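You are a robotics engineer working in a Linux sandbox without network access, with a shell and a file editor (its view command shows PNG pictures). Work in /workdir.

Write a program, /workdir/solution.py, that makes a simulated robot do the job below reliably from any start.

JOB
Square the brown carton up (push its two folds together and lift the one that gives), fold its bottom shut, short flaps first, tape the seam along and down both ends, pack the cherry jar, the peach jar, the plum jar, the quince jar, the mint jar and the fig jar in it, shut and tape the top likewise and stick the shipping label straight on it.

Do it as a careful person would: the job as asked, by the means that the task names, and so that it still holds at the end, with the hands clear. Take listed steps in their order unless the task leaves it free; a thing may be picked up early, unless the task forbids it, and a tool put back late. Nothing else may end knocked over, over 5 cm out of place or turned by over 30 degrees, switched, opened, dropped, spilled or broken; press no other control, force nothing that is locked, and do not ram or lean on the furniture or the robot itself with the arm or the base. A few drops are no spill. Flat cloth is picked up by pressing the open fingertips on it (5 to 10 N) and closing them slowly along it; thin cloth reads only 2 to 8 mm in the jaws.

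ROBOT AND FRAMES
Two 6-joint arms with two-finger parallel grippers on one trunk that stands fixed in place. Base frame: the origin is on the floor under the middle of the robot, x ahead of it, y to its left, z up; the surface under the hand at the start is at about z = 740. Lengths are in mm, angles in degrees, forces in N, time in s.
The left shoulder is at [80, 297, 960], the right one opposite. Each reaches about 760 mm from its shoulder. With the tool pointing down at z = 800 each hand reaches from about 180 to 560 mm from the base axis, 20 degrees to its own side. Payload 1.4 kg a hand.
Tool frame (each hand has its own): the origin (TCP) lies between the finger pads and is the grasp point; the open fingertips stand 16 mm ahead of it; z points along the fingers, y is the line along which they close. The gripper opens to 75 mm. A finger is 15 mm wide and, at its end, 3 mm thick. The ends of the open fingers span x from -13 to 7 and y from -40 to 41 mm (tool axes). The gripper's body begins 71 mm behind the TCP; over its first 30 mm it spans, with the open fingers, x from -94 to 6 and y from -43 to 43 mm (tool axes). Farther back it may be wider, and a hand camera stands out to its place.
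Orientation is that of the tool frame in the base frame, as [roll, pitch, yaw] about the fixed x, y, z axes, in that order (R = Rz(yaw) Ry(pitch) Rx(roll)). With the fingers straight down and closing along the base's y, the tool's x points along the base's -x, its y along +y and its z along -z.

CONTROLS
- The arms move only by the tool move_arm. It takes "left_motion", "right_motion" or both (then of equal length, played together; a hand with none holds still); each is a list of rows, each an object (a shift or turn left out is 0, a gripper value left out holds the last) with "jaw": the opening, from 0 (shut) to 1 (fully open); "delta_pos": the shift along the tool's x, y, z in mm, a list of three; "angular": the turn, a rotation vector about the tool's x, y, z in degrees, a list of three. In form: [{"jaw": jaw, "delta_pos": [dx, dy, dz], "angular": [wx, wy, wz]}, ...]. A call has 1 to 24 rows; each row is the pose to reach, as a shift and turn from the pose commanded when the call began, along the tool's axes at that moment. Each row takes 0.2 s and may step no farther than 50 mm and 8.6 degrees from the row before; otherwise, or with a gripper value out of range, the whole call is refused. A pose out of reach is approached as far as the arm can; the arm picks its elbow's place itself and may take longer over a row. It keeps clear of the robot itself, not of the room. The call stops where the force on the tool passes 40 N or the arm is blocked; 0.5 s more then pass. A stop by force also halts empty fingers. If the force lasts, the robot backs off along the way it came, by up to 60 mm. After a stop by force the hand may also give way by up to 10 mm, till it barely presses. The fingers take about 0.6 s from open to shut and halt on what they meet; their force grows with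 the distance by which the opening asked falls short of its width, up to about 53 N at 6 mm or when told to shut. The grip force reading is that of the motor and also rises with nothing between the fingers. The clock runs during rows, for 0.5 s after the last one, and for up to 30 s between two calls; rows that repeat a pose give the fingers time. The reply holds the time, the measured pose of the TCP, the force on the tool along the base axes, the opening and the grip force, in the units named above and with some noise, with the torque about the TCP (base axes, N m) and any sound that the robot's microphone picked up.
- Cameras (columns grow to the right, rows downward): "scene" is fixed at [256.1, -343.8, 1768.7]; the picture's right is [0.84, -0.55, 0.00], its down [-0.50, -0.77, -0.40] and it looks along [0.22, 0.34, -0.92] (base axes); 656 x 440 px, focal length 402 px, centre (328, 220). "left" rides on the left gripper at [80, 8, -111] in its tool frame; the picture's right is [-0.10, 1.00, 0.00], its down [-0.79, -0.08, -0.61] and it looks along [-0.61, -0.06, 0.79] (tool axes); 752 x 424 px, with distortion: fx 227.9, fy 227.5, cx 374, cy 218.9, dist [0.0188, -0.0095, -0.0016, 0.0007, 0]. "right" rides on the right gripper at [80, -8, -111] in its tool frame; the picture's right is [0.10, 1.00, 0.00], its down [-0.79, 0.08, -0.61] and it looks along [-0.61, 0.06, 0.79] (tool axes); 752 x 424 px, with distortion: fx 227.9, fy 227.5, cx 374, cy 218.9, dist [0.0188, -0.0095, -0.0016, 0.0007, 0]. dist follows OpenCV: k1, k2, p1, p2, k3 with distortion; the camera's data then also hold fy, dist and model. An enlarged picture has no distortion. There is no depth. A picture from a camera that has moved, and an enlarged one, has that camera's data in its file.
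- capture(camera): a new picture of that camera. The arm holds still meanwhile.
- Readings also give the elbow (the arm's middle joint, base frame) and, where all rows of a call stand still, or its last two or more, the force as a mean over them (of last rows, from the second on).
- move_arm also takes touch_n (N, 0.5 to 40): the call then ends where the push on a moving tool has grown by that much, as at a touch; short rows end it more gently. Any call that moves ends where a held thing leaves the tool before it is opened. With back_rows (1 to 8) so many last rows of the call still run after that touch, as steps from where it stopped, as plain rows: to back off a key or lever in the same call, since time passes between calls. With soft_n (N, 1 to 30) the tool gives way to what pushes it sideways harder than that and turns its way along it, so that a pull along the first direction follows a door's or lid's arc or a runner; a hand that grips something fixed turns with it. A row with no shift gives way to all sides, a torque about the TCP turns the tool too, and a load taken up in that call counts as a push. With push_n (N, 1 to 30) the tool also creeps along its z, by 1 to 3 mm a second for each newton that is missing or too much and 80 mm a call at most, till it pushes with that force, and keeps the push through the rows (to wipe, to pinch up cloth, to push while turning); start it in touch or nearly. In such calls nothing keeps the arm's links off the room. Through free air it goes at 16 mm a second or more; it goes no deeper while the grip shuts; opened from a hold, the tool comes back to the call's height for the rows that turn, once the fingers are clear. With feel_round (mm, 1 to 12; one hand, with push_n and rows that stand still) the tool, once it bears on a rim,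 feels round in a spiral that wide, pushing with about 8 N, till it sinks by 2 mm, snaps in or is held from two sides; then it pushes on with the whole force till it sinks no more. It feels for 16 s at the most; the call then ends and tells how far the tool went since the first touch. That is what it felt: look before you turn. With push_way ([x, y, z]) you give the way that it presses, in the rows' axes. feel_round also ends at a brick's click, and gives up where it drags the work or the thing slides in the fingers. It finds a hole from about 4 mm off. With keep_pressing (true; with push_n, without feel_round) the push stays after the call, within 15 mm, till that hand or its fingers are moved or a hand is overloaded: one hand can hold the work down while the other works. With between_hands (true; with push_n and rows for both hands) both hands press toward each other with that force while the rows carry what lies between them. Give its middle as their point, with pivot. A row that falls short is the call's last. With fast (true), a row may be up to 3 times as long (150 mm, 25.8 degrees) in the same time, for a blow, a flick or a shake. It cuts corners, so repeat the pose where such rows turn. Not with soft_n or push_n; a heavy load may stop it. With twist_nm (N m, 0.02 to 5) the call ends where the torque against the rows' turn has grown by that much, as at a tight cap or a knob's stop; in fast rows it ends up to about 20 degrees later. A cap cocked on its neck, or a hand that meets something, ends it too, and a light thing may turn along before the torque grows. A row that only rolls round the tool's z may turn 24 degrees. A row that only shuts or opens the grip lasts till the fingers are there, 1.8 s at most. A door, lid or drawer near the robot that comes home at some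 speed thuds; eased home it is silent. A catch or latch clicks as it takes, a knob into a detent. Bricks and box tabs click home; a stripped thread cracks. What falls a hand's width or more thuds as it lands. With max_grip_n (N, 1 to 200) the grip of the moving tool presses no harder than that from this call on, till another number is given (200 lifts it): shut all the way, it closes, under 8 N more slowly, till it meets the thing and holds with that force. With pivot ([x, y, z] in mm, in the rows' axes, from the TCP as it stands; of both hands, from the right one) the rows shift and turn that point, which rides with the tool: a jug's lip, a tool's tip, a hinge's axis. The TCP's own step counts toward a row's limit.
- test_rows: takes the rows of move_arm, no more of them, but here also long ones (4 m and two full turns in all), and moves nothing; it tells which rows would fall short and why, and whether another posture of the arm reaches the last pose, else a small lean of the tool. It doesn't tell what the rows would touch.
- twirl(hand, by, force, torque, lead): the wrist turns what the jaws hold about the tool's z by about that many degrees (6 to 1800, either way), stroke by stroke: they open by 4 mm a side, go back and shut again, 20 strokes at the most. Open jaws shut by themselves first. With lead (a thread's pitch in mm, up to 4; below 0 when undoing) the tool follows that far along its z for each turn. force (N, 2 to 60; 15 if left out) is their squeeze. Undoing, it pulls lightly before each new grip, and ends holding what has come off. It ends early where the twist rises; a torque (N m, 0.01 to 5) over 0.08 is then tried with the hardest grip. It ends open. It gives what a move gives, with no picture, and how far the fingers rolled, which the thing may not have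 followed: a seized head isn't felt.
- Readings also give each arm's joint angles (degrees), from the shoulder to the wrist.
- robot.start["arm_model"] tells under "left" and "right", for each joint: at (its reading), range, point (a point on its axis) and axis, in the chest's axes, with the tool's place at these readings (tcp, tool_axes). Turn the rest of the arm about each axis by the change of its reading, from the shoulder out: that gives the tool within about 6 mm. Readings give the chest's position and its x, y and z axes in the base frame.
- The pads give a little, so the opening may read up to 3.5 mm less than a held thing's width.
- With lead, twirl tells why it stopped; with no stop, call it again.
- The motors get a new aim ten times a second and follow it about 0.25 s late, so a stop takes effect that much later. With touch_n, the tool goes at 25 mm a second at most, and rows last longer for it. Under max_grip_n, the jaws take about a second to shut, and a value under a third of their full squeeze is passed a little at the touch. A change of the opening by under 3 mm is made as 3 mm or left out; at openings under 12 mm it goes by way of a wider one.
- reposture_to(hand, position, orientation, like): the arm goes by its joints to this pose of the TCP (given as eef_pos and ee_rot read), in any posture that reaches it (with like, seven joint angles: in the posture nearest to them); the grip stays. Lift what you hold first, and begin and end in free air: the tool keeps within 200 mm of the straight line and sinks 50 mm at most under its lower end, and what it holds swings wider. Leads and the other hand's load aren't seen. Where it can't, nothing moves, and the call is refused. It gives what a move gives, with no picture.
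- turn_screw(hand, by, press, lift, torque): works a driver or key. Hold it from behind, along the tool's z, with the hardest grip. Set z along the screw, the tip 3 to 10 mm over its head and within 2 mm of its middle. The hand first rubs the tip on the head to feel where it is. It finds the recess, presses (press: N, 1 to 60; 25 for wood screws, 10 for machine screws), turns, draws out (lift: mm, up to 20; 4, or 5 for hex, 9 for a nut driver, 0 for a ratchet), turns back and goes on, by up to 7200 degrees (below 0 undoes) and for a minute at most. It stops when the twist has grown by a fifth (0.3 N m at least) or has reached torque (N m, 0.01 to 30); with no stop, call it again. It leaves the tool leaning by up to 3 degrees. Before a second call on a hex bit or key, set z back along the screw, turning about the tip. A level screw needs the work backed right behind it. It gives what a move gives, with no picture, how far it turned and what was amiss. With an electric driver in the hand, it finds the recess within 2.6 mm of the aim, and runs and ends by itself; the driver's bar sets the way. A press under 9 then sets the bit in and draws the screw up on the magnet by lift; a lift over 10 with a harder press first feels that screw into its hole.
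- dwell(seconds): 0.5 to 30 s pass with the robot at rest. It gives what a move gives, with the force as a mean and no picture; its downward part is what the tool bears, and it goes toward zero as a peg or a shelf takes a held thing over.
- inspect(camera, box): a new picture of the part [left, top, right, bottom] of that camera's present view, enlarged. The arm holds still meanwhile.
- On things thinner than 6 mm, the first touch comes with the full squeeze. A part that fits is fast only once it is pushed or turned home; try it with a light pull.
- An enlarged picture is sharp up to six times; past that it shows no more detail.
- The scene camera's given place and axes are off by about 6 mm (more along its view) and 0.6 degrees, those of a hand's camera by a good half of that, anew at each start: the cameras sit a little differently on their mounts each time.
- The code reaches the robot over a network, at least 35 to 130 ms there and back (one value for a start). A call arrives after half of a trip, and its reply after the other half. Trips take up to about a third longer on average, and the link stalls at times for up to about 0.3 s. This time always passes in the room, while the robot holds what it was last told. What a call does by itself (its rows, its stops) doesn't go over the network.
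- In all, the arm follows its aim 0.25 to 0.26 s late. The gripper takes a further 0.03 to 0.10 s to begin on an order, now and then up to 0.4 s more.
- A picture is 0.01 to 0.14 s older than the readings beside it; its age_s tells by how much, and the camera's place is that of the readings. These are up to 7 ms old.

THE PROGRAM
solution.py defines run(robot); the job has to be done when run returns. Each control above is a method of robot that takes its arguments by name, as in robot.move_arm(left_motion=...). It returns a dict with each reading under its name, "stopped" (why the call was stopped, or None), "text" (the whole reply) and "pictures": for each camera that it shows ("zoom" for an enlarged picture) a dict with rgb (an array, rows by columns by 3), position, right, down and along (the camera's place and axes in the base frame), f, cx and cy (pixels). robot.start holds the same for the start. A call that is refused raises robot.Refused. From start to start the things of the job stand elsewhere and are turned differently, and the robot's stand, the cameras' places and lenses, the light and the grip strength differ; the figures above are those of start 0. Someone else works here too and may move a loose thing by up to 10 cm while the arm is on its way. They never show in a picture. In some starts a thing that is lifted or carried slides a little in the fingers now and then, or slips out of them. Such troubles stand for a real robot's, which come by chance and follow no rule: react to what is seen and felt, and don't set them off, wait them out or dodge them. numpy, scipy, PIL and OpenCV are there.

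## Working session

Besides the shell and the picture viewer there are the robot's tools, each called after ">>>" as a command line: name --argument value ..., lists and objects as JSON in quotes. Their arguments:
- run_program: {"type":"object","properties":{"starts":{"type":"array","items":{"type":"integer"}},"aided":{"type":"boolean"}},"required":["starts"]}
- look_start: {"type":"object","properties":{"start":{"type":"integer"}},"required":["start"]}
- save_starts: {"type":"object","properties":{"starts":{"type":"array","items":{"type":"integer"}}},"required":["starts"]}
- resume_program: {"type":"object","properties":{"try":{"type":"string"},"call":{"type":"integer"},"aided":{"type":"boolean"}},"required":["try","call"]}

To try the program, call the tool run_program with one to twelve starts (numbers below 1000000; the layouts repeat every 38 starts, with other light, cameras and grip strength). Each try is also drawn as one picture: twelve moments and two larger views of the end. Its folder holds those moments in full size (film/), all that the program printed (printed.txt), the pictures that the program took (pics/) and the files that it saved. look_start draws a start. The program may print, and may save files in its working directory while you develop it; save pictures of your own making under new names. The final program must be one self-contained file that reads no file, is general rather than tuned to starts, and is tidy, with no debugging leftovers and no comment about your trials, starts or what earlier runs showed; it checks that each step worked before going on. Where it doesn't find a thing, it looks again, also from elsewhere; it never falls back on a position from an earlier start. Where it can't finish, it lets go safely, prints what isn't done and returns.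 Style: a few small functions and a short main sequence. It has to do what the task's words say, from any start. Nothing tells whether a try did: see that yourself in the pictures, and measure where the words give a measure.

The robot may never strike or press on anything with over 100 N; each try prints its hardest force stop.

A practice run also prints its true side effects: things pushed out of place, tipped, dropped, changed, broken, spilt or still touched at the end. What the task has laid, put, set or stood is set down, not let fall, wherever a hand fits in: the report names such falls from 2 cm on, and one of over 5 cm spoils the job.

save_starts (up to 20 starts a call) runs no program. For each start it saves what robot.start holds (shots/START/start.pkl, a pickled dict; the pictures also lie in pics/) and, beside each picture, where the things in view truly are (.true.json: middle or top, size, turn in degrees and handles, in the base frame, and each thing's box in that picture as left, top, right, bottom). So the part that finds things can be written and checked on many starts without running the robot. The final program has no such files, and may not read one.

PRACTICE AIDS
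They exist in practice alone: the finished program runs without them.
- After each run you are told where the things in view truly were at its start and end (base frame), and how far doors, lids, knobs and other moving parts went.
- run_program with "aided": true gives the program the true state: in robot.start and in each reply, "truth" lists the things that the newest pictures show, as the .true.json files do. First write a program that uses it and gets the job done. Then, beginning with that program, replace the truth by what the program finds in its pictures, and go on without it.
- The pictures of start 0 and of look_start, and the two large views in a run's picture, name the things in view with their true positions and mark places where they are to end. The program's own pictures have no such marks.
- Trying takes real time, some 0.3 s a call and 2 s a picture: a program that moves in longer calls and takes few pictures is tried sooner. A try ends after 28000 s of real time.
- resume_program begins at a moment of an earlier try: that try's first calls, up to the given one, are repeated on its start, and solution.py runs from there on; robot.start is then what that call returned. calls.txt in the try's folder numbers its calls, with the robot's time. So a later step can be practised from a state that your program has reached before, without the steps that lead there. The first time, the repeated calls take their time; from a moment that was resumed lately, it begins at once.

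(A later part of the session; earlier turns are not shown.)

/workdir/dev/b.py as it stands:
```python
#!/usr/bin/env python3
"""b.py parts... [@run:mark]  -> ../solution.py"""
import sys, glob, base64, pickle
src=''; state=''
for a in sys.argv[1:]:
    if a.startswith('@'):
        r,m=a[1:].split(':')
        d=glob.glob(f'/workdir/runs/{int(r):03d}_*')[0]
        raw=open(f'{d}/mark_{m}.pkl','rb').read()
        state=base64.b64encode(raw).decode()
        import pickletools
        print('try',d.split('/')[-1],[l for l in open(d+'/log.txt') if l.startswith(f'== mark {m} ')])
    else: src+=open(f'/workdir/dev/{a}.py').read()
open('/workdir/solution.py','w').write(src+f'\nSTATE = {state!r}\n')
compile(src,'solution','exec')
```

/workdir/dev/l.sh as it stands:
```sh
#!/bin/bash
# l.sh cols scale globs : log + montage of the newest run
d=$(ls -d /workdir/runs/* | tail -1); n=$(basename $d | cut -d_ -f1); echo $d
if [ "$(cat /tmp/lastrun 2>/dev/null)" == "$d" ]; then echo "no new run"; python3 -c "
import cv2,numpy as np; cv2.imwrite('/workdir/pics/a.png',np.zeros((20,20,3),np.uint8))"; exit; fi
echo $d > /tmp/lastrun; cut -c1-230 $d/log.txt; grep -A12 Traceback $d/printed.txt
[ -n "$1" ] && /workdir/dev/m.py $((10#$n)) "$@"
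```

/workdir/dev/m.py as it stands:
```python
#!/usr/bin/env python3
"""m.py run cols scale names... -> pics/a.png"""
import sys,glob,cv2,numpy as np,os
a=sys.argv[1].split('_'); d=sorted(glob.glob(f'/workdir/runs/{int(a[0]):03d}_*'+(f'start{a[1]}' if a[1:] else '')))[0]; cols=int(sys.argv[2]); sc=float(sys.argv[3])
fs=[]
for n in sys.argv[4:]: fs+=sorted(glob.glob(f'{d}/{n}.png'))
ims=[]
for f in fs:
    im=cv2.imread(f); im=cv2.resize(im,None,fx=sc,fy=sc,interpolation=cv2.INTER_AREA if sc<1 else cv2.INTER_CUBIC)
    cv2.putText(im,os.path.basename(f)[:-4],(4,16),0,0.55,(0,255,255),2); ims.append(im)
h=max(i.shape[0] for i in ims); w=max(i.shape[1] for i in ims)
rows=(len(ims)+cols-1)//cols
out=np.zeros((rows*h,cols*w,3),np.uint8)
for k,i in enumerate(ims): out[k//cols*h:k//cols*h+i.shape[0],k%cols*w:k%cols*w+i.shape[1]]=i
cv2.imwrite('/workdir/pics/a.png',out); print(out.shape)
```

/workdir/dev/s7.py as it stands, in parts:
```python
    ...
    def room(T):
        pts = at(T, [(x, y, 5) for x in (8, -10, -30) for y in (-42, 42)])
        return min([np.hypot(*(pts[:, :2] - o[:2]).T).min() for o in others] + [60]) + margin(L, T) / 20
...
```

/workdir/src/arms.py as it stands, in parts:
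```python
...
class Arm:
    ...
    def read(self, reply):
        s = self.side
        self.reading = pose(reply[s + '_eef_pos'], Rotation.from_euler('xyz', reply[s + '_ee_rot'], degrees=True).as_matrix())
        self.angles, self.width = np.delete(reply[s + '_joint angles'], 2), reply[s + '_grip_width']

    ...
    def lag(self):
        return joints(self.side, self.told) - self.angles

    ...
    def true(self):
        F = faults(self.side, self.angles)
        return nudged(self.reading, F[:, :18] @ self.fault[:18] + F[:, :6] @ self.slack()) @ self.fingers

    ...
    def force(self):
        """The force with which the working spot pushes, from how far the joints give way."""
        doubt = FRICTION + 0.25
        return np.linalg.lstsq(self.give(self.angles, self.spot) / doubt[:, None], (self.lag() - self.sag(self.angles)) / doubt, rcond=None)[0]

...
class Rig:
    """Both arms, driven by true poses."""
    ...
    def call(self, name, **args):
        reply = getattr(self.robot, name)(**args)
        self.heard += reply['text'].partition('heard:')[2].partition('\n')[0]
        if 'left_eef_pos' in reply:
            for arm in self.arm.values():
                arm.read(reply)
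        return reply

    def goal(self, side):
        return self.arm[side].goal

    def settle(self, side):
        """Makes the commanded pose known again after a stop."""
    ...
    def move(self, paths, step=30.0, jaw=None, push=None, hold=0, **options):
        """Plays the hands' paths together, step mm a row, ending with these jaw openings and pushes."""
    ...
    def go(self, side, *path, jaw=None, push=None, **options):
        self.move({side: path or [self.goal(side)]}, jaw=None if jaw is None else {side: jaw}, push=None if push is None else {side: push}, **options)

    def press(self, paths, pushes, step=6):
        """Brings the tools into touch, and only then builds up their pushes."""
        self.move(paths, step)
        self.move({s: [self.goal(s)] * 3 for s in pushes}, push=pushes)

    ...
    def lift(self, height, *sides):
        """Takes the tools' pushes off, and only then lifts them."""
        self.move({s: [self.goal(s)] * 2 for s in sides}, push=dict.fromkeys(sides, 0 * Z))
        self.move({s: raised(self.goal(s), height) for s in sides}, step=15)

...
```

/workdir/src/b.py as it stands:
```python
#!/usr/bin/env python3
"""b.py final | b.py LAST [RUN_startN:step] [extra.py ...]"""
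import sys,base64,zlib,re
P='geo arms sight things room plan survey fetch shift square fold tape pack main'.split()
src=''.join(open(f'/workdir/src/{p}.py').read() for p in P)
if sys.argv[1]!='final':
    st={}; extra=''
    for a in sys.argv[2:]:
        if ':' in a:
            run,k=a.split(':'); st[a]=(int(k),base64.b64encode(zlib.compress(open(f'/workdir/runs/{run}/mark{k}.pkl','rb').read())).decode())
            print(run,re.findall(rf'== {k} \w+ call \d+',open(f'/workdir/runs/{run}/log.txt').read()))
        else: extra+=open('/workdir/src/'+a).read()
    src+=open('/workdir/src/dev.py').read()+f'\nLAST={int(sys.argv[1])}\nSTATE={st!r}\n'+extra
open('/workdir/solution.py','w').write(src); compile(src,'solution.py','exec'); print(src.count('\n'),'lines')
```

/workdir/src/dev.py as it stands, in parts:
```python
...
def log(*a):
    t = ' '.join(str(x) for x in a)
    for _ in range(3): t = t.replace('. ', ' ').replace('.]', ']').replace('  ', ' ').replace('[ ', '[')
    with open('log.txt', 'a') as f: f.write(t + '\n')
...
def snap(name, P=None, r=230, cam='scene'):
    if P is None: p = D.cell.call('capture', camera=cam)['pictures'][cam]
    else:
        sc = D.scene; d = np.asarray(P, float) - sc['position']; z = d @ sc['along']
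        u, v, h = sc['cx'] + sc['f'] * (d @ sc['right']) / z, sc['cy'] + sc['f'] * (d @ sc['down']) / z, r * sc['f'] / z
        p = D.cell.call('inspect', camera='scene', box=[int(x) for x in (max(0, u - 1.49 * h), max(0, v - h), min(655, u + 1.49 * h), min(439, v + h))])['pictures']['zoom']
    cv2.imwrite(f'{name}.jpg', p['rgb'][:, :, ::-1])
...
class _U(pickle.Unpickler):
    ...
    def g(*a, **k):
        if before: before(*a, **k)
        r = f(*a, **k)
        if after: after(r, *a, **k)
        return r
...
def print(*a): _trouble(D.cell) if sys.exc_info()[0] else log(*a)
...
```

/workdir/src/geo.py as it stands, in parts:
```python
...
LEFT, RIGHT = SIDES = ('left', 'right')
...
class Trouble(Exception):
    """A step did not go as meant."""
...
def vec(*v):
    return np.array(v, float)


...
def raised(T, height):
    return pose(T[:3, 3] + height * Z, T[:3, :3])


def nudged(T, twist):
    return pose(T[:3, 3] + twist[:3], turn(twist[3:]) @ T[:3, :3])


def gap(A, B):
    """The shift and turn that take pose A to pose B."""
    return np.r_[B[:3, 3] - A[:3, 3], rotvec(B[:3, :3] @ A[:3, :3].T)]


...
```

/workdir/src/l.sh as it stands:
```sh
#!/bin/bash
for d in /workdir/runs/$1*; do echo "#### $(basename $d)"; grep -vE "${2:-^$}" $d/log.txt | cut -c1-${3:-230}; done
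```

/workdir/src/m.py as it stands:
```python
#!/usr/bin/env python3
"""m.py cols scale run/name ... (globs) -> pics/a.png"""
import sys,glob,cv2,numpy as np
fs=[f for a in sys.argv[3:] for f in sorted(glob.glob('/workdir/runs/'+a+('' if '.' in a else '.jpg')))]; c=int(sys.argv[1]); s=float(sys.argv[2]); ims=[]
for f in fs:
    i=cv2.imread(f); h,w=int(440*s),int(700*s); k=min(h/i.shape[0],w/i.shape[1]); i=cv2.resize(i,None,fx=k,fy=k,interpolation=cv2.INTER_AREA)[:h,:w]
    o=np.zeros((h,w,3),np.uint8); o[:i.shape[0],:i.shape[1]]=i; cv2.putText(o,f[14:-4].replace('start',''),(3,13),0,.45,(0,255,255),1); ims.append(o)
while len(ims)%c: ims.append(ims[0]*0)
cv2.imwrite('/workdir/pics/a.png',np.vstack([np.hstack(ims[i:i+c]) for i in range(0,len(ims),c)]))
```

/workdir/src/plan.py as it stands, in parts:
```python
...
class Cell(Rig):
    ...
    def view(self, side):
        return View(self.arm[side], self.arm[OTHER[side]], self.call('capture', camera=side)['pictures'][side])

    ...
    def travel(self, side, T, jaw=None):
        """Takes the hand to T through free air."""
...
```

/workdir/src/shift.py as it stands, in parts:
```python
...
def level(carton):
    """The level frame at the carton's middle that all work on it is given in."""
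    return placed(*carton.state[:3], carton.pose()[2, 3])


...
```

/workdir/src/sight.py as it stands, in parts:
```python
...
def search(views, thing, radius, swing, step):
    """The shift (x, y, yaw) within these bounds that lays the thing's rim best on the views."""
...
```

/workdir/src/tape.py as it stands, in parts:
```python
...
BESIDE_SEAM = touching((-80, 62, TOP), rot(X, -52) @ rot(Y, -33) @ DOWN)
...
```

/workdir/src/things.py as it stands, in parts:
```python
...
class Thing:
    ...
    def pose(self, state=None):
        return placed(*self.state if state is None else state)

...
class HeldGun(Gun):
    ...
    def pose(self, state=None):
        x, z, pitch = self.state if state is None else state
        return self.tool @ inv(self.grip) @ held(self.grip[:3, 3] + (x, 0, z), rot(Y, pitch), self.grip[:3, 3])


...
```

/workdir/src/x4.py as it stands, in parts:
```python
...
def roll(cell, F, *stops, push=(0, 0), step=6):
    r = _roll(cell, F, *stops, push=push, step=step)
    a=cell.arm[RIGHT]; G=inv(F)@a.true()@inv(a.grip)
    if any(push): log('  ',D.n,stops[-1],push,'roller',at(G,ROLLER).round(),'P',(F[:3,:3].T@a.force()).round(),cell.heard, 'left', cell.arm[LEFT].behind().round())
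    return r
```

```bash
cd /workdir/runs; ls 078_start20 | head -50; cat 078_start20/log.txt | cut -c1-220; sed -n 300,392p 078_start20/calls.txt | cut -c1-140 | grep -v "^[0-9]* *[0-9.]* s *move_arm *$" | head -60
```

```text
calls.txt
fail.jpg
film
film.png
log.txt
mark0.pkl
mark1.pkl
mark2.pkl
mark3.pkl
mark4.pkl
mark5.pkl
mark6.pkl
mark7.pkl
mark99.pkl
pics
printed.txt
refind.pkl
s3.jpg
s4.jpg
s5.jpg
s6.jpg
solution.py
tr1.jpg
tr2.jpg
tr3.jpg
tr4.jpg
v1_0.jpg
v1_1.jpg
v1_2.jpg
v1_3.jpg
v2_0.jpg
v2_1.jpg
v2_2.jpg
v2_3.jpg
v3_0.jpg
v3_1.jpg
v3_2.jpg
v3_3.jpg
v4_0.jpg
v4_1.jpg
v4_2.jpg
v4_3.jpg
== 0 survey call 0 t 0
 c [326 15 -2] b [572 -36 -0] g [366 -237 4] l [378 -473 -20] edge 153 [[255.0, 260.0], [270.0, 351.0], [516.0, 44.0], [479.0, 266.0], [572.0, 236.0], [503.0, 440.0]]
== 1 clear_jars call 47 t 95
 put jar l [516 45 0] -> [405 545 19] w 48.8
 put jar l [577 240 0] -> [345 590 17] w 49.0
 put jar l [506 450 0] -> [450 470 127] w 48.8
 put jar l [249 264 0] -> [285 545 90] w 49.0
 put jar l [478 272 0] -> [360 485 67] w 48.8
== 2 park_gun call 98 t 216
 put tape gun r [367 -234 4] -> [365 -615 40] w 21.9
 gun in hand [2.8 0.1 3.9] 0.44
== 3 square_up call 110 t 241
 shift ['left', 'right'] to [360 140] 38 ease 2
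 [116] STOP ["right hand out of reach, approached as far as the arm can: row 1 (row 1: the arm would meet the robot's body; short by 3.0 mm and 1.0 degrees)"]
 [118] STOP ["right hand out of reach, approached as far as the arm can: row 1 (row 1: the arm would meet the robot's body; short by 4.0 mm and 1.0 degrees)"]
 shift ['left', 'right'] to [360 200] 60 ease 4
 [133] STOP ["right hand out of reach, approached as far as the arm can: row 1 (row 1: the arm would meet the robot's body; short by 5.0 mm and 1.0 degrees)"]
 [135] STOP ["right hand out of reach, approached as far as the arm can: row 1 (row 1: the arm would meet the robot's body; short by 4.0 mm and 1.0 degrees)"]
 shift ['left', 'right'] to [360 200] 60 ease 4
 at [358 195 53] ease 3
 [208] s3 est [402 11 -48 90 -20 0 0 0] [89 -20 1 -3 3] true [407 12 861] az -48 up -1.00 bbf:-20 bw:92 fbf:0 lbf:0 lw:88 rbf:0 rtf:-0 rw:88
== 4 fold_bottom_shorts call 208 t 446
 shift ['left'] to [375 40] -82 ease 19
 at [374 40 -82] ease 18
 likelier (1, 3) 0 -96
 [249] s4 est [372 39 -82 90 -20 83 0 83] [88 -20 86 -1 84] true [376 40 861] az -82 up -1.00 bbf:-20 bw:93 fbf:-1 lbf:84 lw:87 rbf:85 rw:87
== 5 fold_bottom_longs call 249 t 507
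 shift ['left'] to [420 -40] -45 ease 8
 at [419 -42 -43] ease 8
 likelier (0, 2) 0 -141
 [288] s5 est [423 -40 -46 90 52 83 52 83] [91 55 83 54 86] true [425 -40 861] az -46 up -1.00 bbf:53 bw:90 fbf:53 lbf:88 lw:90 rbf:88 rw:90
== 6 tape_seam call 288 t 575
 at [423 -40 -46] ease 8
 gun in hand [-2.2 -0.2 -4.2] 0.6
 308 (128, -10, 85) (np.int64(-7), 0) roller [135 4 -7] P [-7 -0 1] left [0 -5 -4]
 309 (128, 34, 85) (np.int64(-7), 0) roller [134 1 35] P [-7 -2 2] rip, rip left [1 -6 -4]
 312 (96, 63, 83) (0, -9) roller [93 -7 57] P [-0 0 -6] left [1 -5 -4]
 [318] heard: snap
 318 (-102, 63, 75) (0, -8) roller [-94 -3 59] P [-1 -3 -4] snap left [-3 -4 1]
TROUBLE 1 the tape does not stick to the seam draw_tape:1650 < tape_seam:1664
 [318] | l [416 68 915] off [3 4 -1] P[-0 -7 -23] w0.0 | r [355 25 920] off [3 -8 -4] P[-3 -2 -4] w21.9
 [319] tr1 est [423 -40 -46 90 52 83 52 83] [91 55 83 54 86] true [423 -41 861] az -46 up -1.00 bbf:90 fbf:90 ftf:1 rbf:90 rtf:-0 rw:90
 put tape gun r [372 -617 40] -> [372 -617 40] w 21.9
 [324] heard: snap
 gun in hand [-2 1.1 2 ] 0.81
 at [416 -43 -47] ease 8
 gun in hand [-3.2 -0.1 -3.5] 0.73
 356 (128, -10, 85) (np.int64(-7), 0) roller [126 1 -8] P [-6 1 -1] left [9 -11 -4]
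 357 (128, 34, 85) (np.int64(-7), 0) roller [127 1 34] P [-6 -4 3] rip, rip left [9 -11 -4]
 360 (96, 63, 83) (0, -9) roller [94 -2 61] P [-0 0 -7] rip left [8 -11 -3]
 366 (-102, 63, 75) (0, -8) roller [-91 -4 60] P [-1 -3 -5] rip, rip, rip, rip left [-3 -4 1]
 370 (-128, 32, 42) (np.int64(7), 0) roller [-122 1 36] P [5 -0 1] rip left [-3 -3 1]
 371 (-128, -10, 42) (np.int64(7), 0) roller [-120 3 -0] P [6 -0 -1] rip left [-4 -3 1]
 [373] heard: snap
 put tape gun r [377 -616 46] -> [365 -615 40] w 21.9
 gun in hand [4.8 2.4 2.3] 0.76
 likelier (0, 2) 52 -76
 [390] s6 est [419 -44 -45 90 90 90 90 90] [90 90 91 91 92] true [424 -42 861] az -45 up -1.00 bbf:90 bw:90 fbf:90 lbf:90 lw:90 rbf:90 rw:90
== 7 turn_over call 390 t 798
 shift ['left', 'right'] to [390 -40] -7 ease 18
 shift ['left', 'right'] to [360 -40] 0 ease 11
TROUBLE 2 the carton was not found see_carton:1047 < tip_over:1344 < turn_over:1349
 [426] | l [283 229 1079] off [4 0 11] P[14 -12 -31] w0.0 | r [278 -230 1069] off [-1 -1 0] P[-1 0 1] w0.0
 [427] tr2 est [310 -40 0 90 0 0 0 0] [90 0 0 0 0] true [333 -42 854] az 6 up 0.00 bbf:90 btf:0 bw:90 fbf:90 ftf:-0 rbf:90 rtf:-0 rw:90
TROUBLE 3 the carton was not found see_carton:1047 < recover:1790
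 [441] | l [284 229 1079] off [5 -0 11] P[14 -12 -32] w0.0 | r [278 -230 1069] off [-1 -1 1] P[-1 0 0] w0.0
 [442] tr3 est [310 -40 0 90 0 0 0 0] [90 0 0 0 0] true [333 -42 854] az 6 up 0.00 bbf:90 btf:0 bw:90 fbf:90 ftf:-0 rbf:90 rtf:-0 rw:90
TROUBLE 4 the carton was not found see_carton:1047 < recover:1790
 [456] | l [283 229 1079] off [4 0 11] P[15 -13 -34] w0.0 | r [278 -230 1068] off [-1 -1 -0] P[-1 -0 2] w0.0
 [457] tr4 est [310 -40 0 90 0 0 0 0] [90 0 0 0 0] true [333 -42 854] az 6 up 0.00 bbf:90 btf:0 bw:90 fbf:90 ftf:-0 rbf:90 rtf:-0 rw:90
FAILED Trouble('turn_over') attempt:1802
 [457] | l [283 229 1079] off [4 0 11] P[15 -13 -34] w0.0 | r [278 -230 1068] off [-1 -1 -0] P[-1 -0 2] w0.0
 [458] fail est [310 -40 0 90 0 0 0 0] [90 0 0 0 0] true [333 -42 854] az 6 up 0.00 bbf:90 btf:0 bw:90 fbf:90 ftf:-0 rbf:90 rtf:-0 rw:90
304 609.9 s capture
319 636.7 s inspect
327 658.8 s capture
335 678.4 s capture
336 678.5 s capture
339 692.3 s capture
346 708.9 s capture
347 709.0 s capture
352 716.7 s capture
381 782.3 s capture
388 798.6 s capture
389 798.8 s capture
390 799.3 s inspect
```

```bash
cd /workdir/src; ./e <<'E'
sub('fetch',"""            grip = inv(thing.pose()) @ arm.true()
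""","""            grip = grip @ nudged(np.eye(4), gap(np.eye(4), inv(T) @ arm.true()) * (1, 0, 1, 0, 1, 0))
""")
sub('tape',"roll(cell, F, (96, 63, 83), (96, 63, 83), push=(0, -9))","roll(cell, F, (96, 63, 83), (96, 62, 83), push=(0, -12))")
sub('tape',"if not roll(cell, F, (-102, 63, 75), push=(0, -8), step=10):","if not roll(cell, F, (60, 62, 82), (20, 62, 80), (-20, 62, 78), (-60, 62, 76), (-102, 62, 75), push=(0, -11), step=10):")
E
cat > x7.py <<'E'

TRIES=2
_c2 = Rig.call
def _c3(self, name, **a):
    r = _c2(self, name, **a)
    t = [l[:100] for l in r['text'].split('\n') if not l.startswith(('left_', 'right_', 'time', 'chest')) and 'joints allow' not in l]
    if getattr(D, 'on', 0) > 0:
        D.on -= 1; log(D.n, name, [k[0] + str(len(v)) for k, v in a.items() if 'motion' in k], t, r.get('left_force'), traceback.extract_stack()[-4].name)
    return r
Rig.call = _c3
_go = Rig.move
def _m(self, paths, *a, **k):
    _go(self, paths, *a, **k)
    if getattr(D, 'on', 0) > 0: log('      lag', self.arm[LEFT].lag().round(1), self.arm[LEFT].force().round(), self.arm[RIGHT].force().round())
Rig.move = _m
_te = tape_end
def tape_end(cell, F, x, *a):
    if x < 0 and not hasattr(D, 'on'):
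        D.on = 9; cell.go(RIGHT); raise Trouble('test')
    return _te(cell, F, x, *a)
E
cat x4.py; ./b.py 6 078_start20:6 x7.py x4.py
```

```text
_roll = roll
def roll(cell, F, *stops, push=(0, 0), step=6):
    r = _roll(cell, F, *stops, push=push, step=step)
    a=cell.arm[RIGHT]; G=inv(F)@a.true()@inv(a.grip)
    if any(push): log('  ',D.n,stops[-1],push,'roller',at(G,ROLLER).round(),'P',(F[:3,:3].T@a.force()).round(),cell.heard, 'left', cell.arm[LEFT].behind().round())
    return r
078_start20 ['== 6 tape_seam call 288']
1952 linesTraceback (most recent call last):
  File "<stdin>", line 2, in <module>
  File "/workdir/src/ed.py", line 2, in sub
    s=open(f).read(); assert a in s,(f,a); open(f,'w').write(s.replace(a,b) if n==0 else s.replace(a,b,n))
      ~~~~^^^
FileNotFoundError: [Errno 2] No such file or directory: 'fetch'
```

>>> resume_program --try "078_start20" --call 288 --aided true

```text
start 20: the program ran to its end; ended at 803 s after 104 calls; force stops 0; side effects: none; picture: runs/080_start20/film.png
truly, at the start (base frame, mm): brown carton middle [332.0, 91.0, 742.0], turned -91.0 degrees; cherry jar middle [275.0, 354.0, 770.0], turned -71.0 degrees; brown carton inside top [292.0, 92.0, 818.0], turned -91.0 degrees; peach jar middle [254.0, 262.0, 770.0], turned 62.0 degrees; plum jar middle [521.0, 45.0, 770.0], turned -31.0 degrees; quince jar middle [483.0, 268.0, 770.0], turned -106.0 degrees; mint jar middle [578.0, 239.0, 770.0], turned -171.0 degrees; fig jar middle [507.0, 446.0, 770.0], turned 176.0 degrees; shipping label middle [386.0, -473.0, 815.0], turned -109.0 degrees; brown carton back bottom flap middle [244.0, -57.0, 751.0], turned to 0.0 degrees (shut 90.0, open 0.0); brown carton back wall middle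 [328.0, -59.0, 751.0], turned to 178.0 degrees (shut 90.0, open 0.0); brown carton front bottom flap middle [248.0, 93.0, 742.0], turned to 0.0 degrees (shut 90.0, open 0.0); brown carton left bottom flap middle [253.0, 128.0, 748.0], turned to 0.0 degrees (shut 90.0, open 0.0); brown carton left wall middle [332.0, 126.0, 748.0], turned to 2.0 degrees (shut 90.0, open 0.0); brown carton back top flap middle [412.0, -61.0, 751.0], turned to 0.0 degrees (shut 90.0, open 0.0); brown carton front top flap middle [415.0, 89.0, 742.0], turned to 0.0 degrees (shut 90.0, open 0.0)
truly, at the end (base frame, mm): brown carton middle [479.0, 13.0, 861.0], turned 136.0 degrees; cherry jar middle [232.0, 388.0, 770.0], turned -72.0 degrees; brown carton inside top [426.0, -42.0, 901.0], turned 136.0 degrees; peach jar middle [286.0, 549.0, 770.0], turned 154.0 degrees; plum jar middle [406.0, 539.0, 770.0], turned -12.0 degrees; quince jar middle [368.0, 485.0, 770.0], turned -38.0 degrees; mint jar middle [346.0, 589.0, 770.0], turned -152.0 degrees; fig jar middle [447.0, 474.0, 770.0], turned -56.0 degrees; shipping label middle [386.0, -473.0, 815.0], turned -109.0 degrees; brown carton back bottom flap middle [399.0, -70.0, 907.0], turned to 90.2 degrees (shut 90.0, open 0.0); brown carton back wall middle [372.0, -97.0, 861.0], turned to 89.8 degrees (shut 90.0, open 0.0); brown carton left bottom flap middle [478.0, -94.0, 903.0], turned to 90.0 degrees (shut 90.0, open 0.0); brown carton right bottom flap middle [373.0, 9.0, 903.0], turned to 90.0 degrees (shut 90.0, open 0.0); brown carton right wall middle [345.0, 36.0, 861.0], turned to 90.2 degrees (shut 90.0, open 0.0); brown carton front bottom flap middle [452.0, -14.0, 907.0], turned to 90.3 degrees (shut 90.0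, open 0.0); brown carton left wall middle [506.0, -120.0, 861.0], turned to 90.2 degrees (shut 90.0, open 0.0)
truly, parts that move: brown carton back bottom flap turns from 90 (shut) to 0 (open) degrees: 0 at the start, -39.5 to 90.6 on the way, 90.2 at the end; brown carton back wall turns from 90 (shut) to 0 (open) degrees: 178 at the start, 45 to 178 on the way, 89.8 at the end; brown carton front bottom flap turns from 90 (shut) to 0 (open) degrees: 0 at the start, -2.1 to 90.6 on the way, 90.3 at the end; brown carton left bottom flap turns from 90 (shut) to 0 (open) degrees: 0 at the start, 0 to 140 on the way, 90 at the end; brown carton left wall turns from 90 (shut) to 0 (open) degrees: 2 at the start, 2 to 135 on the way, 90.2 at the end; brown carton back top flap turns from 90 (shut) to 0 (open) degrees: 0 at the start, -5.8 to 1.5 on the way, 1.2 at the end; brown carton front top flap turns from 90 (shut) to 0 (open) degrees: 0 at the start, -0.4 to 6.8 on the way, -0.4 at the end; brown carton left top flap turns from 90 (shut) to 0 (open) degrees: 0 at the start, -0.7 to 0.2 on the way, 0.1 at the end
```

```bash
cd /workdir/src; ./l.sh 080
```

```text
#### 080_start20
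== 6 tape_seam call 288 t 0
 at [423 -40 -46] ease 8
 gun in hand [-1.8 -0.4 -4.1] 0.72
 308 (128, -10, 85) (np.int64(-7), 0) roller [133 1 -8] P [-7 1 -0] left [1 -4 -4]
 309 (128, 34, 85) (np.int64(-7), 0) roller [133 1 34] P [-7 -4 3] rip left [1 -5 -4]
 312 (96, 63, 83) (0, -9) roller [95 -2 60] P [-0 -1 -6] rip left [1 -5 -4]
 318 (-102, 63, 75) (0, -8) roller [-92 -2 61] P [-1 -3 -5] rip, rip, rip, rip left [-5 -4 1]
320 move_arm ['r1'] [] [-1.2, -0.3, 14.7] go
 lag [0.6 1 1.7 -1.9 10.7 -4.6] [-1 -8 -23] [1 -0 -0]
TROUBLE 1 test tape_end:1944 < draw_tape:1652 < tape_seam:1664
 [320] | l [417 68 915] off [4 4 -1] P[-1 -8 -23] w0.0 | r [327 60 914] off [1 1 2] P[1 -0 -0] w21.9
321 inspect [] ['2.16 times; it has an f, cx and cy of its own'] None _trouble
 [321] tr1 est [423 -40 -46 90 52 83 52 83] [91 55 83 54 86] true [423 -41 861] az -46 up -1.00 bbf:90 fbf:90 ftf:1 rbf:90 rtf:-0 rw:90
322 move_arm ['l4'] [] [1.2, -0.3, 0.5] go
 lag [0.5 0 1.3 -1.3 1 -0.5] [-1 -8 -7] [1 -0 -0]
323 move_arm ['l5'] [] [-0.3, -1.1, -2.5] go
 lag [0.7 -1 2.2 -1.2 1.3 -1 ] [-3 -10 -8] [1 -0 -0]
324 move_arm ['r3'] [] [2.4, -0.7, -2.8] go
 lag [0.7 -1 2.3 -2 1.3 -0.9] [-2 -11 -9] [1 0 0]
325 move_arm ['r5'] [] [2.2, 0.6, -2.8] go
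 lag [0.7 -1 2.4 -2 1.3 -0.8] [-2 -11 -9] [-4 -1 1]
 put tape gun r [373 -616 40] -> [373 -616 40] w 21.9
 [326] heard: snap
326 move_arm ['r24'] ['heard: snap'] [2.0, -1.4, -1.6] go
327 move_arm ['r24'] [] [1.3, -0.6, -0.7] go
328 move_arm ['r20'] [] [2.9, 0.4, -0.5] go
 gun in hand [1.8 0.6 5.6] 0.73
 at [417 -43 -46] ease 8
 gun in hand [-1.2 0.6 -3.9] 0.64
 358 (128, -10, 85) (np.int64(-7), 0) roller [127 0 -9] P [-6 1 -0] left [9 -14 -3]
 359 (128, 34, 85) (np.int64(-7), 0) roller [128 1 35] P [-7 -3 2] rip left [9 -14 -3]
 362 (96, 63, 83) (0, -9) roller [97 3 65] P [-0 0 -8] rip left [9 -14 -3]
 368 (-102, 63, 75) (0, -8) roller [-91 2 65] P [-1 -3 -6] rip, rip, rip, rip left [-4 -4 1]
 372 (-128, 32, 42) (np.int64(7), 0) roller [-125 3 36] P [4 -2 2] rip left [-4 -4 1]
 373 (-128, -10, 42) (np.int64(7), 0) roller [-122 4 -1] P [6 -0 -1] rip left [-5 -3 1]
 [375] heard: snap
 put tape gun r [376 -613 47] -> [365 -615 40] w 21.9
 gun in hand [4.2 2.6 2.6] 0.76
 likelier (0, 2) 52 -89
 [392] s6 est [420 -44 -45 90 90 90 90 90] [90 89 92 92 91] true [426 -42 861] az -44 up -1.00 bbf:90 bw:90 fbf:90 lbf:90 lw:90 rbf:90 rw:90
== 7 end call 392 t 802
```

```bash
cd /workdir/src; cat > ed.py <<'E'
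import re
def _p(f): return f if f.endswith('.py') else f+'.py'
def sub(f,a,b,n=0):
    f=_p(f); s=open(f).read(); assert a in s,(f,a); open(f,'w').write(s.replace(a,b) if n==0 else s.replace(a,b,n))
def fn(f,name,new):
    f=_p(f); s=open(f).read(); m=re.search(rf'^( *)def {name}\(.*?\n(?=\n+(?! {{5,}})\S|\n+\1(?:def |[^ \n])|\Z)',s,re.S|re.M); assert m,(f,name)
    ind=len(m.group(1)); L=s[m.start():].split('\n'); k=1
    while k<len(L) and (not L[k].strip() or len(L[k])-len(L[k].lstrip())>ind): k+=1
    while not L[k-1].strip(): k-=1
    open(f,'w').write(s[:m.start()]+new.strip('\n')+'\n'+'\n'.join(L[k:]))
E
cat e; ./e <<'E'
sub('fetch',"""            grip = inv(thing.pose()) @ arm.true()
""","""            grip = grip @ nudged(np.eye(4), gap(np.eye(4), inv(T) @ arm.true()) * (1, 0, 1, 0, 1, 0))
""")
sub('tape',"roll(cell, F, (96, 63, 83), (96, 63, 83), push=(0, -9))","roll(cell, F, (96, 63, 83), (96, 62, 83), push=(0, -12))")
sub('tape',"if not roll(cell, F, (-102, 63, 75), push=(0, -8), step=10):","if not roll(cell, F, (60, 62, 82), (20, 62, 80), (-20, 62, 78), (-60, 62, 76), (-102, 62, 75), push=(0, -11), step=10):")
E
cat > x7.py <<'E'

def turn_over(cell):
    F = level(cell.room.carton); a = cell.arm[LEFT]; T = F @ BESIDE_SEAM
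    cell.settle(LEFT)
    def st(tag): g = gap(a.reading, a.told); log(tag, g.round(1), 'd %.1f a %.1f' % (norm(g[:3]), norm(g[3:])), D.now['left_force'])
    cell.travel(LEFT, raised(T, 30)); cell.go(LEFT, T); cell.lift(30, LEFT); st('free')
    for f, more in ((10, 0), (13, 0), (16, 0), (20, 0), (20, 3), (26, 0)):
        cell.press({LEFT: T}, {LEFT: -f * Z}); st(f'  {f}')
        for _ in range(more): cell.go(LEFT); st('    ')
        cell.lift(30, LEFT); st('free')
        if f > 15: cell.settle(LEFT); cell.go(LEFT, T); cell.lift(30, LEFT); st('sync')
E
./b.py 7 078_start20:7 x7.py
```

```text
#!/bin/bash
cd /workdir/src; (echo 'from ed import *'; cat) | OMP_NUM_THREADS=1 python3 -
078_start20 ['== 7 turn_over call 390']
1936 lines
```

>>> resume_program --try "078_start20" --call 390 --aided true

```text
start 20: the program ran to its end; ended at 852 s after 49 calls; force stops 0; side effects: post carton front bottom is still touched; picture: runs/081_start20/film.png
truly, at the start (base frame, mm): brown carton middle [332.0, 91.0, 742.0], turned -91.0 degrees; cherry jar middle [275.0, 354.0, 770.0], turned -71.0 degrees; brown carton inside top [292.0, 92.0, 818.0], turned -91.0 degrees; peach jar middle [254.0, 262.0, 770.0], turned 62.0 degrees; plum jar middle [521.0, 45.0, 770.0], turned -31.0 degrees; quince jar middle [483.0, 268.0, 770.0], turned -106.0 degrees; mint jar middle [578.0, 239.0, 770.0], turned -171.0 degrees; fig jar middle [507.0, 446.0, 770.0], turned 176.0 degrees; shipping label middle [386.0, -473.0, 815.0], turned -109.0 degrees; brown carton back bottom flap middle [244.0, -57.0, 751.0], turned to 0.0 degrees (shut 90.0, open 0.0); brown carton back wall middle [328.0, -59.0, 751.0], turned to 178.0 degrees (shut 90.0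, open 0.0); brown carton front bottom flap middle [248.0, 93.0, 742.0], turned to 0.0 degrees (shut 90.0, open 0.0); brown carton left bottom flap middle [253.0, 128.0, 748.0], turned to 0.0 degrees (shut 90.0, open 0.0); brown carton left wall middle [332.0, 126.0, 748.0], turned to 2.0 degrees (shut 90.0, open 0.0); brown carton back top flap middle [412.0, -61.0, 751.0], turned to 0.0 degrees (shut 90.0, open 0.0); brown carton front top flap middle [415.0, 89.0, 742.0], turned to 0.0 degrees (shut 90.0, open 0.0)
truly, at the end (base frame, mm): brown carton middle [472.0, 19.0, 877.0], turned 137.0 degrees; cherry jar middle [232.0, 388.0, 770.0], turned -72.0 degrees; brown carton inside top [424.0, -41.0, 916.0], turned 137.0 degrees; peach jar middle [286.0, 549.0, 770.0], turned 154.0 degrees; plum jar middle [406.0, 539.0, 770.0], turned -12.0 degrees; quince jar middle [368.0, 485.0, 770.0], turned -38.0 degrees; mint jar middle [346.0, 589.0, 770.0], turned -152.0 degrees; fig jar middle [447.0, 474.0, 770.0], turned -56.0 degrees; shipping label middle [386.0, -473.0, 815.0], turned -109.0 degrees; brown carton right bottom flap middle [371.0, 8.0, 930.0], turned to 89.9 degrees (shut 90.0, open 0.0); brown carton right wall middle [338.0, 38.0, 894.0], turned to 90.0 degrees (shut 90.0, open 0.0); brown carton front bottom flap middle [451.0, -14.0, 922.0], turned to 90.2 degrees (shut 90.0, open 0.0); brown carton back bottom flap middle [399.0, -70.0, 922.0], turned to 89.9 degrees (shut 90.0, open 0.0); brown carton right top flap middle [329.0, 46.0, 815.0], turned to -0.1 degrees (shut 90.0, open 0.0); brown carton front top flap middle [463.0, 29.0, 794.0], turned to -1.2 degrees (shut 90.0, open 0.0); brown carton left bottom flap middle [478.0,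 -91.0, 906.0], turned to 89.9 degrees (shut 90.0, open 0.0)
truly, parts that move: brown carton back bottom flap turns from 90 (shut) to 0 (open) degrees: 0 at the start, 0 to 90.2 on the way, 89.9 at the end; brown carton back wall turns from 90 (shut) to 0 (open) degrees: 178 at the start, 90 to 178 on the way, 90 at the end; brown carton front bottom flap turns from 90 (shut) to 0 (open) degrees: 0 at the start, 0 to 90.3 on the way, 90.2 at the end; brown carton left bottom flap turns from 90 (shut) to 0 (open) degrees: 0 at the start, 0 to 90 on the way, 89.9 at the end; brown carton left wall turns from 90 (shut) to 0 (open) degrees: 2 at the start, 2 to 90 on the way, 90 at the end; brown carton back top flap turns from 90 (shut) to 0 (open) degrees: 0 at the start, 0 to 0 on the way, 0 at the end; brown carton front top flap turns from 90 (shut) to 0 (open) degrees: 0 at the start, -3.2 to 0 on the way, -1.2 at the end; brown carton right bottom flap turns from 90 (shut) to 0 (open) degrees: 90 at the start, 89.9 to 90 on the way, 89.9 at the end
```

```bash
cd /workdir/src; ./l.sh 081
```

```text
#### 081_start20
== 7 turn_over call 390 t 0
free [-3.6 -0.7 5.1 -0.2 1 -0 ] d 6.3 a 1.0 [0.0, -0.2, -4.0]
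 10 [3.2 7.4 -19.1 4.9 -2.2 0.2] d 20.8 a 5.4 [3.8, 0.3, 10.3]
free [-1.1 0.2 1.5 0.5 0.2 0.2] d 1.9 a 0.6 [-0.5, 0.3, -3.1]
 13 [4.5 10.5 -24.7 6.6 -3.2 0.2] d 27.2 a 7.3 [-1.5, -0.1, 12.6]
free [-2.2 0.1 2.1 0.6 0.4 0.2] d 3.0 a 0.8 [0.6, -0.6, -3.6]
 16 [5.3 13.7 -30.2 8.2 -3.7 0.1] d 33.5 a 9.0 [2.5, 1.0, 15.2]
free [-2.8 0.7 1.5 0.6 0.7 0.2] d 3.2 a 0.9 [0.1, 0.6, -3.4]
sync [-1.9 1.5 2 0.5 0.3 0.1] d 3.1 a 0.6 [0.6, 0.7, -4.3]
 20 [9.1 22.1 -42.8 12.1 -5 0.1] d 49.0 a 13.1 [-2.6, 0.4, 21.9]
free [-2.9 0.2 3.1 0.3 0.7 0.1] d 4.2 a 0.8 [0.8, -0.6, -3.6]
sync [-3.9 -0.8 5.2 -0.4 1.5 0.1] d 6.6 a 1.5 [0.5, 0.3, -4.2]
 20 [6.7 18 -37 10.3 -4.5 0.2] d 41.6 a 11.3 [-4.2, 0.7, 19.6]
 [6.8 18 -37.1 10.3 -4.5 0.1] d 41.7 a 11.3 [2.6, 0.8, 19.2]
 [6.9 18 -37.1 10.3 -4.5 0.1] d 41.7 a 11.3 [2.0, 0.1, 18.9]
 [6.9 18 -37.1 10.3 -4.5 0.1] d 41.7 a 11.3 [2.1, 0.5, 18.7]
free [-2.7 0.7 3.9 0.3 0.8 0.3] d 4.8 a 0.9 [0.9, 0.2, -4.0]
sync [-2.5 1.1 2.6 0.2 0.5 -0.1] d 3.7 a 0.6 [1.1, 0.2, -4.0]
 26 [11.8 28.6 -51.6 15.1 -6.7 -0.3] d 60.2 a 16.5 [-1.6, 1.0, 26.1]
free [-2.3 0.7 3.5 0.2 0.5 -0 ] d 4.2 a 0.6 [0.8, 0.0, -3.7]
sync [-4.4 -1.5 7.6 -0.7 1.3 0 ] d 8.9 a 1.5 [0.3, -0.5, -4.8]
 [439] s7 est [419 -44 -45 90 90 90 90 90] [90 90 91 91 92] true [420 -37 877] az -43 up -0.99 bbf:90 fbf:90 ftf:-1 lbf:90 rbf:90 rtf:-0 rw:90
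== 8 end call 439 t 852
```

```bash
cd /workdir/src; ./m.py 3 0.75 '078_start20/s6' '080_start20/s6' '081_start20/s7'
```

```text
(no output)
```

View /workdir/pics/a.png

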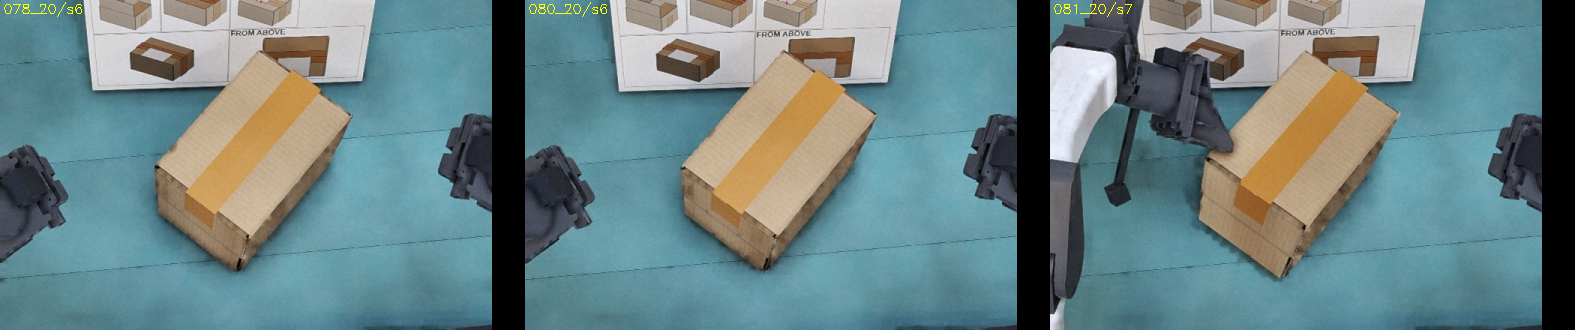

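```bash
cd /workdir/runs/081_start20; ls film; cat calls.txt | sed -n '390,440p' | awk '{printf "%s:%s:%s ", $1,$2,substr($4,1,3)}'; python3 -c "
import cv2,glob,numpy as np
fs=sorted(glob.glob('film/*'))[:12]; ims=[cv2.imread(f) for f in fs]; print(ims[0].shape)
"
```

```text
00_799s.png
01_799s.png
02_799s.png
03_842s.png
04_842s.png
05_842s.png
06_842s.png
07_842s.png
08_842s.png
09_852s.png
10_852s.png
11_852s.png
390:799.3:ins 391:800.1:rep 392:802.7:mov 393:803.5:mov 394:804.5:mov 395:805.5:mov 396:807.1:mov 397:808.2:mov 398:809.2:mov 399:810.4:mov 400:812.0:mov 401:813.4:mov 402:814.4:mov 403:815.4:mov 404:817.1:mov 405:818.5:mov 406:819.5:mov 407:820.4:mov 408:821.2:rep 409:822.3:mov 410:823.3:mov 411:824.3:mov 412:825.9:mov 413:827.1:mov 414:828.1:mov 415:829.1:mov 416:829.9:rep 417:830.6:mov 418:831.6:mov 419:832.6:mov 420:834.2:mov 421:835.4:mov 422:836.2:mov 423:837.0:mov 424:837.8:mov 425:838.8:mov 426:839.8:mov 427:840.6:rep 428:841.6:mov 429:842.5:mov 430:843.5:mov 431:845.1:mov 432:846.3:mov 433:847.3:mov 434:848.3:mov 435:849.1:rep 436:849.9:mov 437:850.9:mov 438:851.9:mov 439:852.0:ins (400, 640, 3)
```

View /workdir/runs/081_start20/film.png

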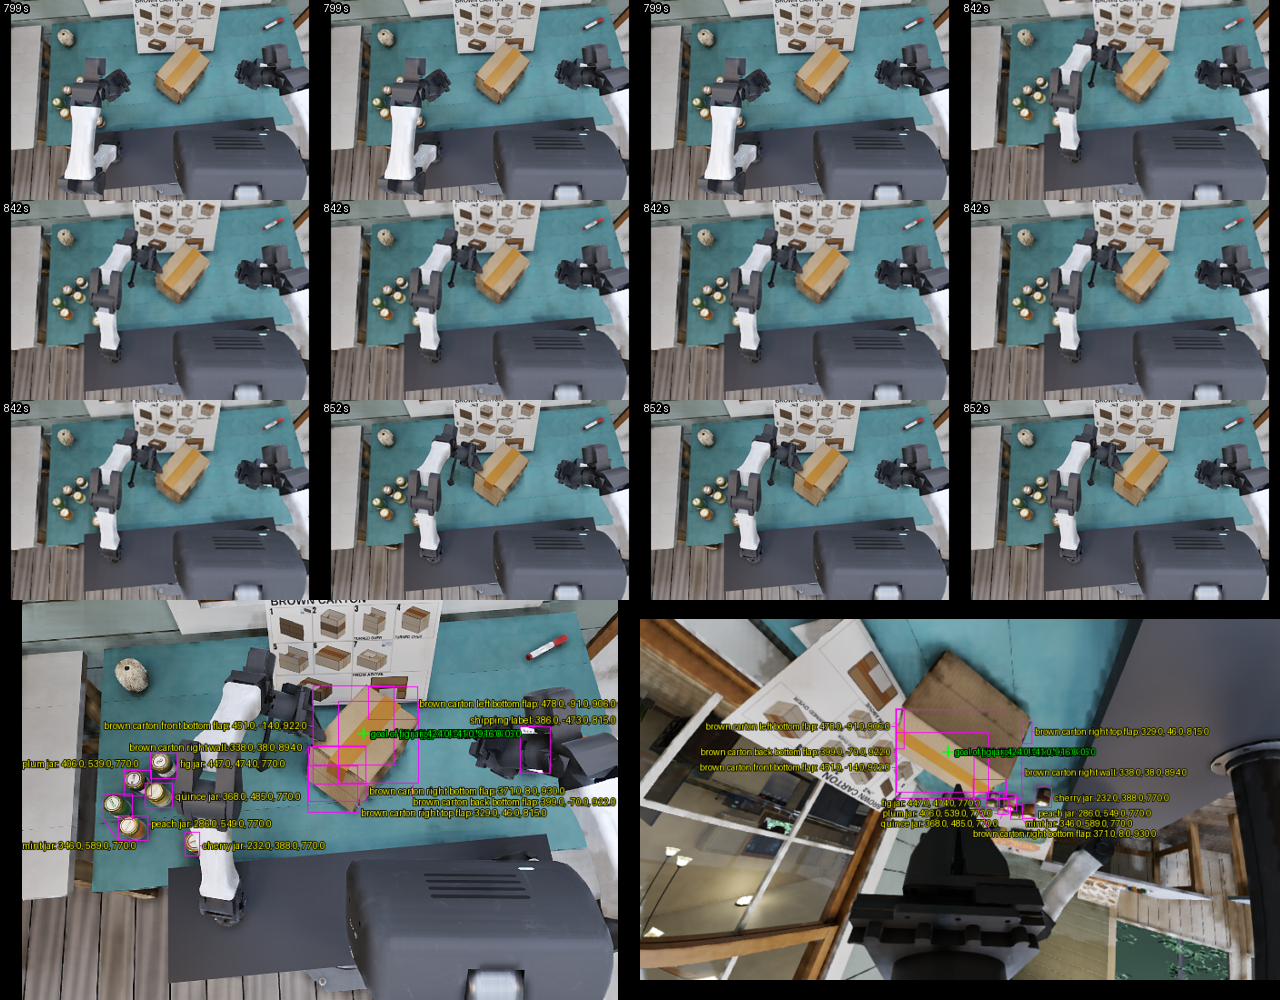

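```bash
cd /workdir/src; cat > x7.py <<'E'

def turn_over(cell):
    F = level(cell.room.carton); a = cell.arm[LEFT]; T = F @ BESIDE_SEAM
    cell.settle(LEFT)
    def st(tag): g = gap(a.reading, a.told); log(tag, g.round(1), 'd %.1f a %.1f' % (norm(g[:3]), norm(g[3:])), D.now['left_force'])
    cell.travel(LEFT, raised(T, 30)); cell.go(LEFT, T); cell.lift(30, LEFT); st('free')
    R = cell.goal(RIGHT)
    def fast(): cell.go(LEFT, a.true(), push=0*Z, hold=2)
    for name, act in (('right', lambda: cell.go(RIGHT, raised(R, 20), R)), ('inspect', lambda: snap('q', vec(400,0,800))), ('capture', lambda: cell.view(RIGHT)), ('dwell', lambda: cell.call('dwell', seconds=10)),
                      ('fast', fast), ('both', lambda: cell.move({RIGHT: [raised(R, 20), R], LEFT: T}))):
        cell.press({LEFT: T}, {LEFT: -19 * Z}); st(f'  {name}'); act(); cell.go(LEFT); st('    ')
        cell.lift(30, LEFT); st('free')
E
./b.py 7 078_start20:7 x7.py
```

```text
078_start20 ['== 7 turn_over call 390']
1937 lines
```

>>> resume_program --try "078_start20" --call 390 --aided true

```text
start 20: the program ran to its end; ended at 854 s after 42 calls; force stops 0; side effects: post carton front bottom is still touched; picture: runs/082_start20/film.png
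truly, at the start (base frame, mm): brown carton middle [332.0, 91.0, 742.0], turned -91.0 degrees; cherry jar middle [275.0, 354.0, 770.0], turned -71.0 degrees; brown carton inside top [292.0, 92.0, 818.0], turned -91.0 degrees; peach jar middle [254.0, 262.0, 770.0], turned 62.0 degrees; plum jar middle [521.0, 45.0, 770.0], turned -31.0 degrees; quince jar middle [483.0, 268.0, 770.0], turned -106.0 degrees; mint jar middle [578.0, 239.0, 770.0], turned -171.0 degrees; fig jar middle [507.0, 446.0, 770.0], turned 176.0 degrees; shipping label middle [386.0, -473.0, 815.0], turned -109.0 degrees; brown carton back bottom flap middle [244.0, -57.0, 751.0], turned to 0.0 degrees (shut 90.0, open 0.0); brown carton back wall middle [328.0, -59.0, 751.0], turned to 178.0 degrees (shut 90.0, open 0.0); brown carton front bottom flap middle [248.0, 93.0, 742.0], turned to 0.0 degrees (shut 90.0, open 0.0); brown carton left bottom flap middle [253.0, 128.0, 748.0], turned to 0.0 degrees (shut 90.0, open 0.0); brown carton left wall middle [332.0, 126.0, 748.0], turned to 2.0 degrees (shut 90.0, open 0.0); brown carton back top flap middle [412.0, -61.0, 751.0], turned to 0.0 degrees (shut 90.0, open 0.0); brown carton front top flap middle [415.0, 89.0, 742.0], turned to 0.0 degrees (shut 90.0, open 0.0)
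truly, at the end (base frame, mm): brown carton middle [474.0, 23.0, 875.0], turned 136.0 degrees; cherry jar middle [232.0, 388.0, 770.0], turned -72.0 degrees; brown carton inside top [424.0, -36.0, 914.0], turned 136.0 degrees; peach jar middle [286.0, 549.0, 770.0], turned 154.0 degrees; plum jar middle [406.0, 539.0, 770.0], turned -12.0 degrees; quince jar middle [368.0, 485.0, 770.0], turned -38.0 degrees; mint jar middle [346.0, 589.0, 770.0], turned -152.0 degrees; fig jar middle [447.0, 474.0, 770.0], turned -56.0 degrees; shipping label middle [386.0, -473.0, 815.0], turned -109.0 degrees; brown carton right bottom flap middle [372.0, 14.0, 927.0], turned to 89.9 degrees (shut 90.0, open 0.0); brown carton right wall middle [341.0, 45.0, 890.0], turned to 90.0 degrees (shut 90.0, open 0.0); brown carton front bottom flap middle [452.0, -9.0, 920.0], turned to 90.2 degrees (shut 90.0, open 0.0); brown carton back bottom flap middle [398.0, -65.0, 920.0], turned to 89.8 degrees (shut 90.0, open 0.0); brown carton right top flap middle [333.0, 53.0, 811.0], turned to -0.1 degrees (shut 90.0, open 0.0); brown carton front top flap middle [466.0, 31.0, 792.0], turned to -1.1 degrees (shut 90.0, open 0.0); brown carton left bottom flap middle [477.0, -87.0, 906.0], turned to 89.9 degrees (shut 90.0, open 0.0)
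truly, parts that move: brown carton back bottom flap turns from 90 (shut) to 0 (open) degrees: 0 at the start, 0 to 90.2 on the way, 89.8 at the end; brown carton back wall turns from 90 (shut) to 0 (open) degrees: 178 at the start, 90 to 178 on the way, 90 at the end; brown carton front bottom flap turns from 90 (shut) to 0 (open) degrees: 0 at the start, 0 to 90.3 on the way, 90.2 at the end; brown carton left bottom flap turns from 90 (shut) to 0 (open) degrees: 0 at the start, 0 to 90 on the way, 89.9 at the end; brown carton left wall turns from 90 (shut) to 0 (open) degrees: 2 at the start, 2 to 90 on the way, 90 at the end; brown carton back top flap turns from 90 (shut) to 0 (open) degrees: 0 at the start, 0 to 0 on the way, 0 at the end; brown carton front top flap turns from 90 (shut) to 0 (open) degrees: 0 at the start, -3.1 to 0 on the way, -1.1 at the end; brown carton right bottom flap turns from 90 (shut) to 0 (open) degrees: 90 at the start, 89.9 to 90 on the way, 89.9 at the end
```

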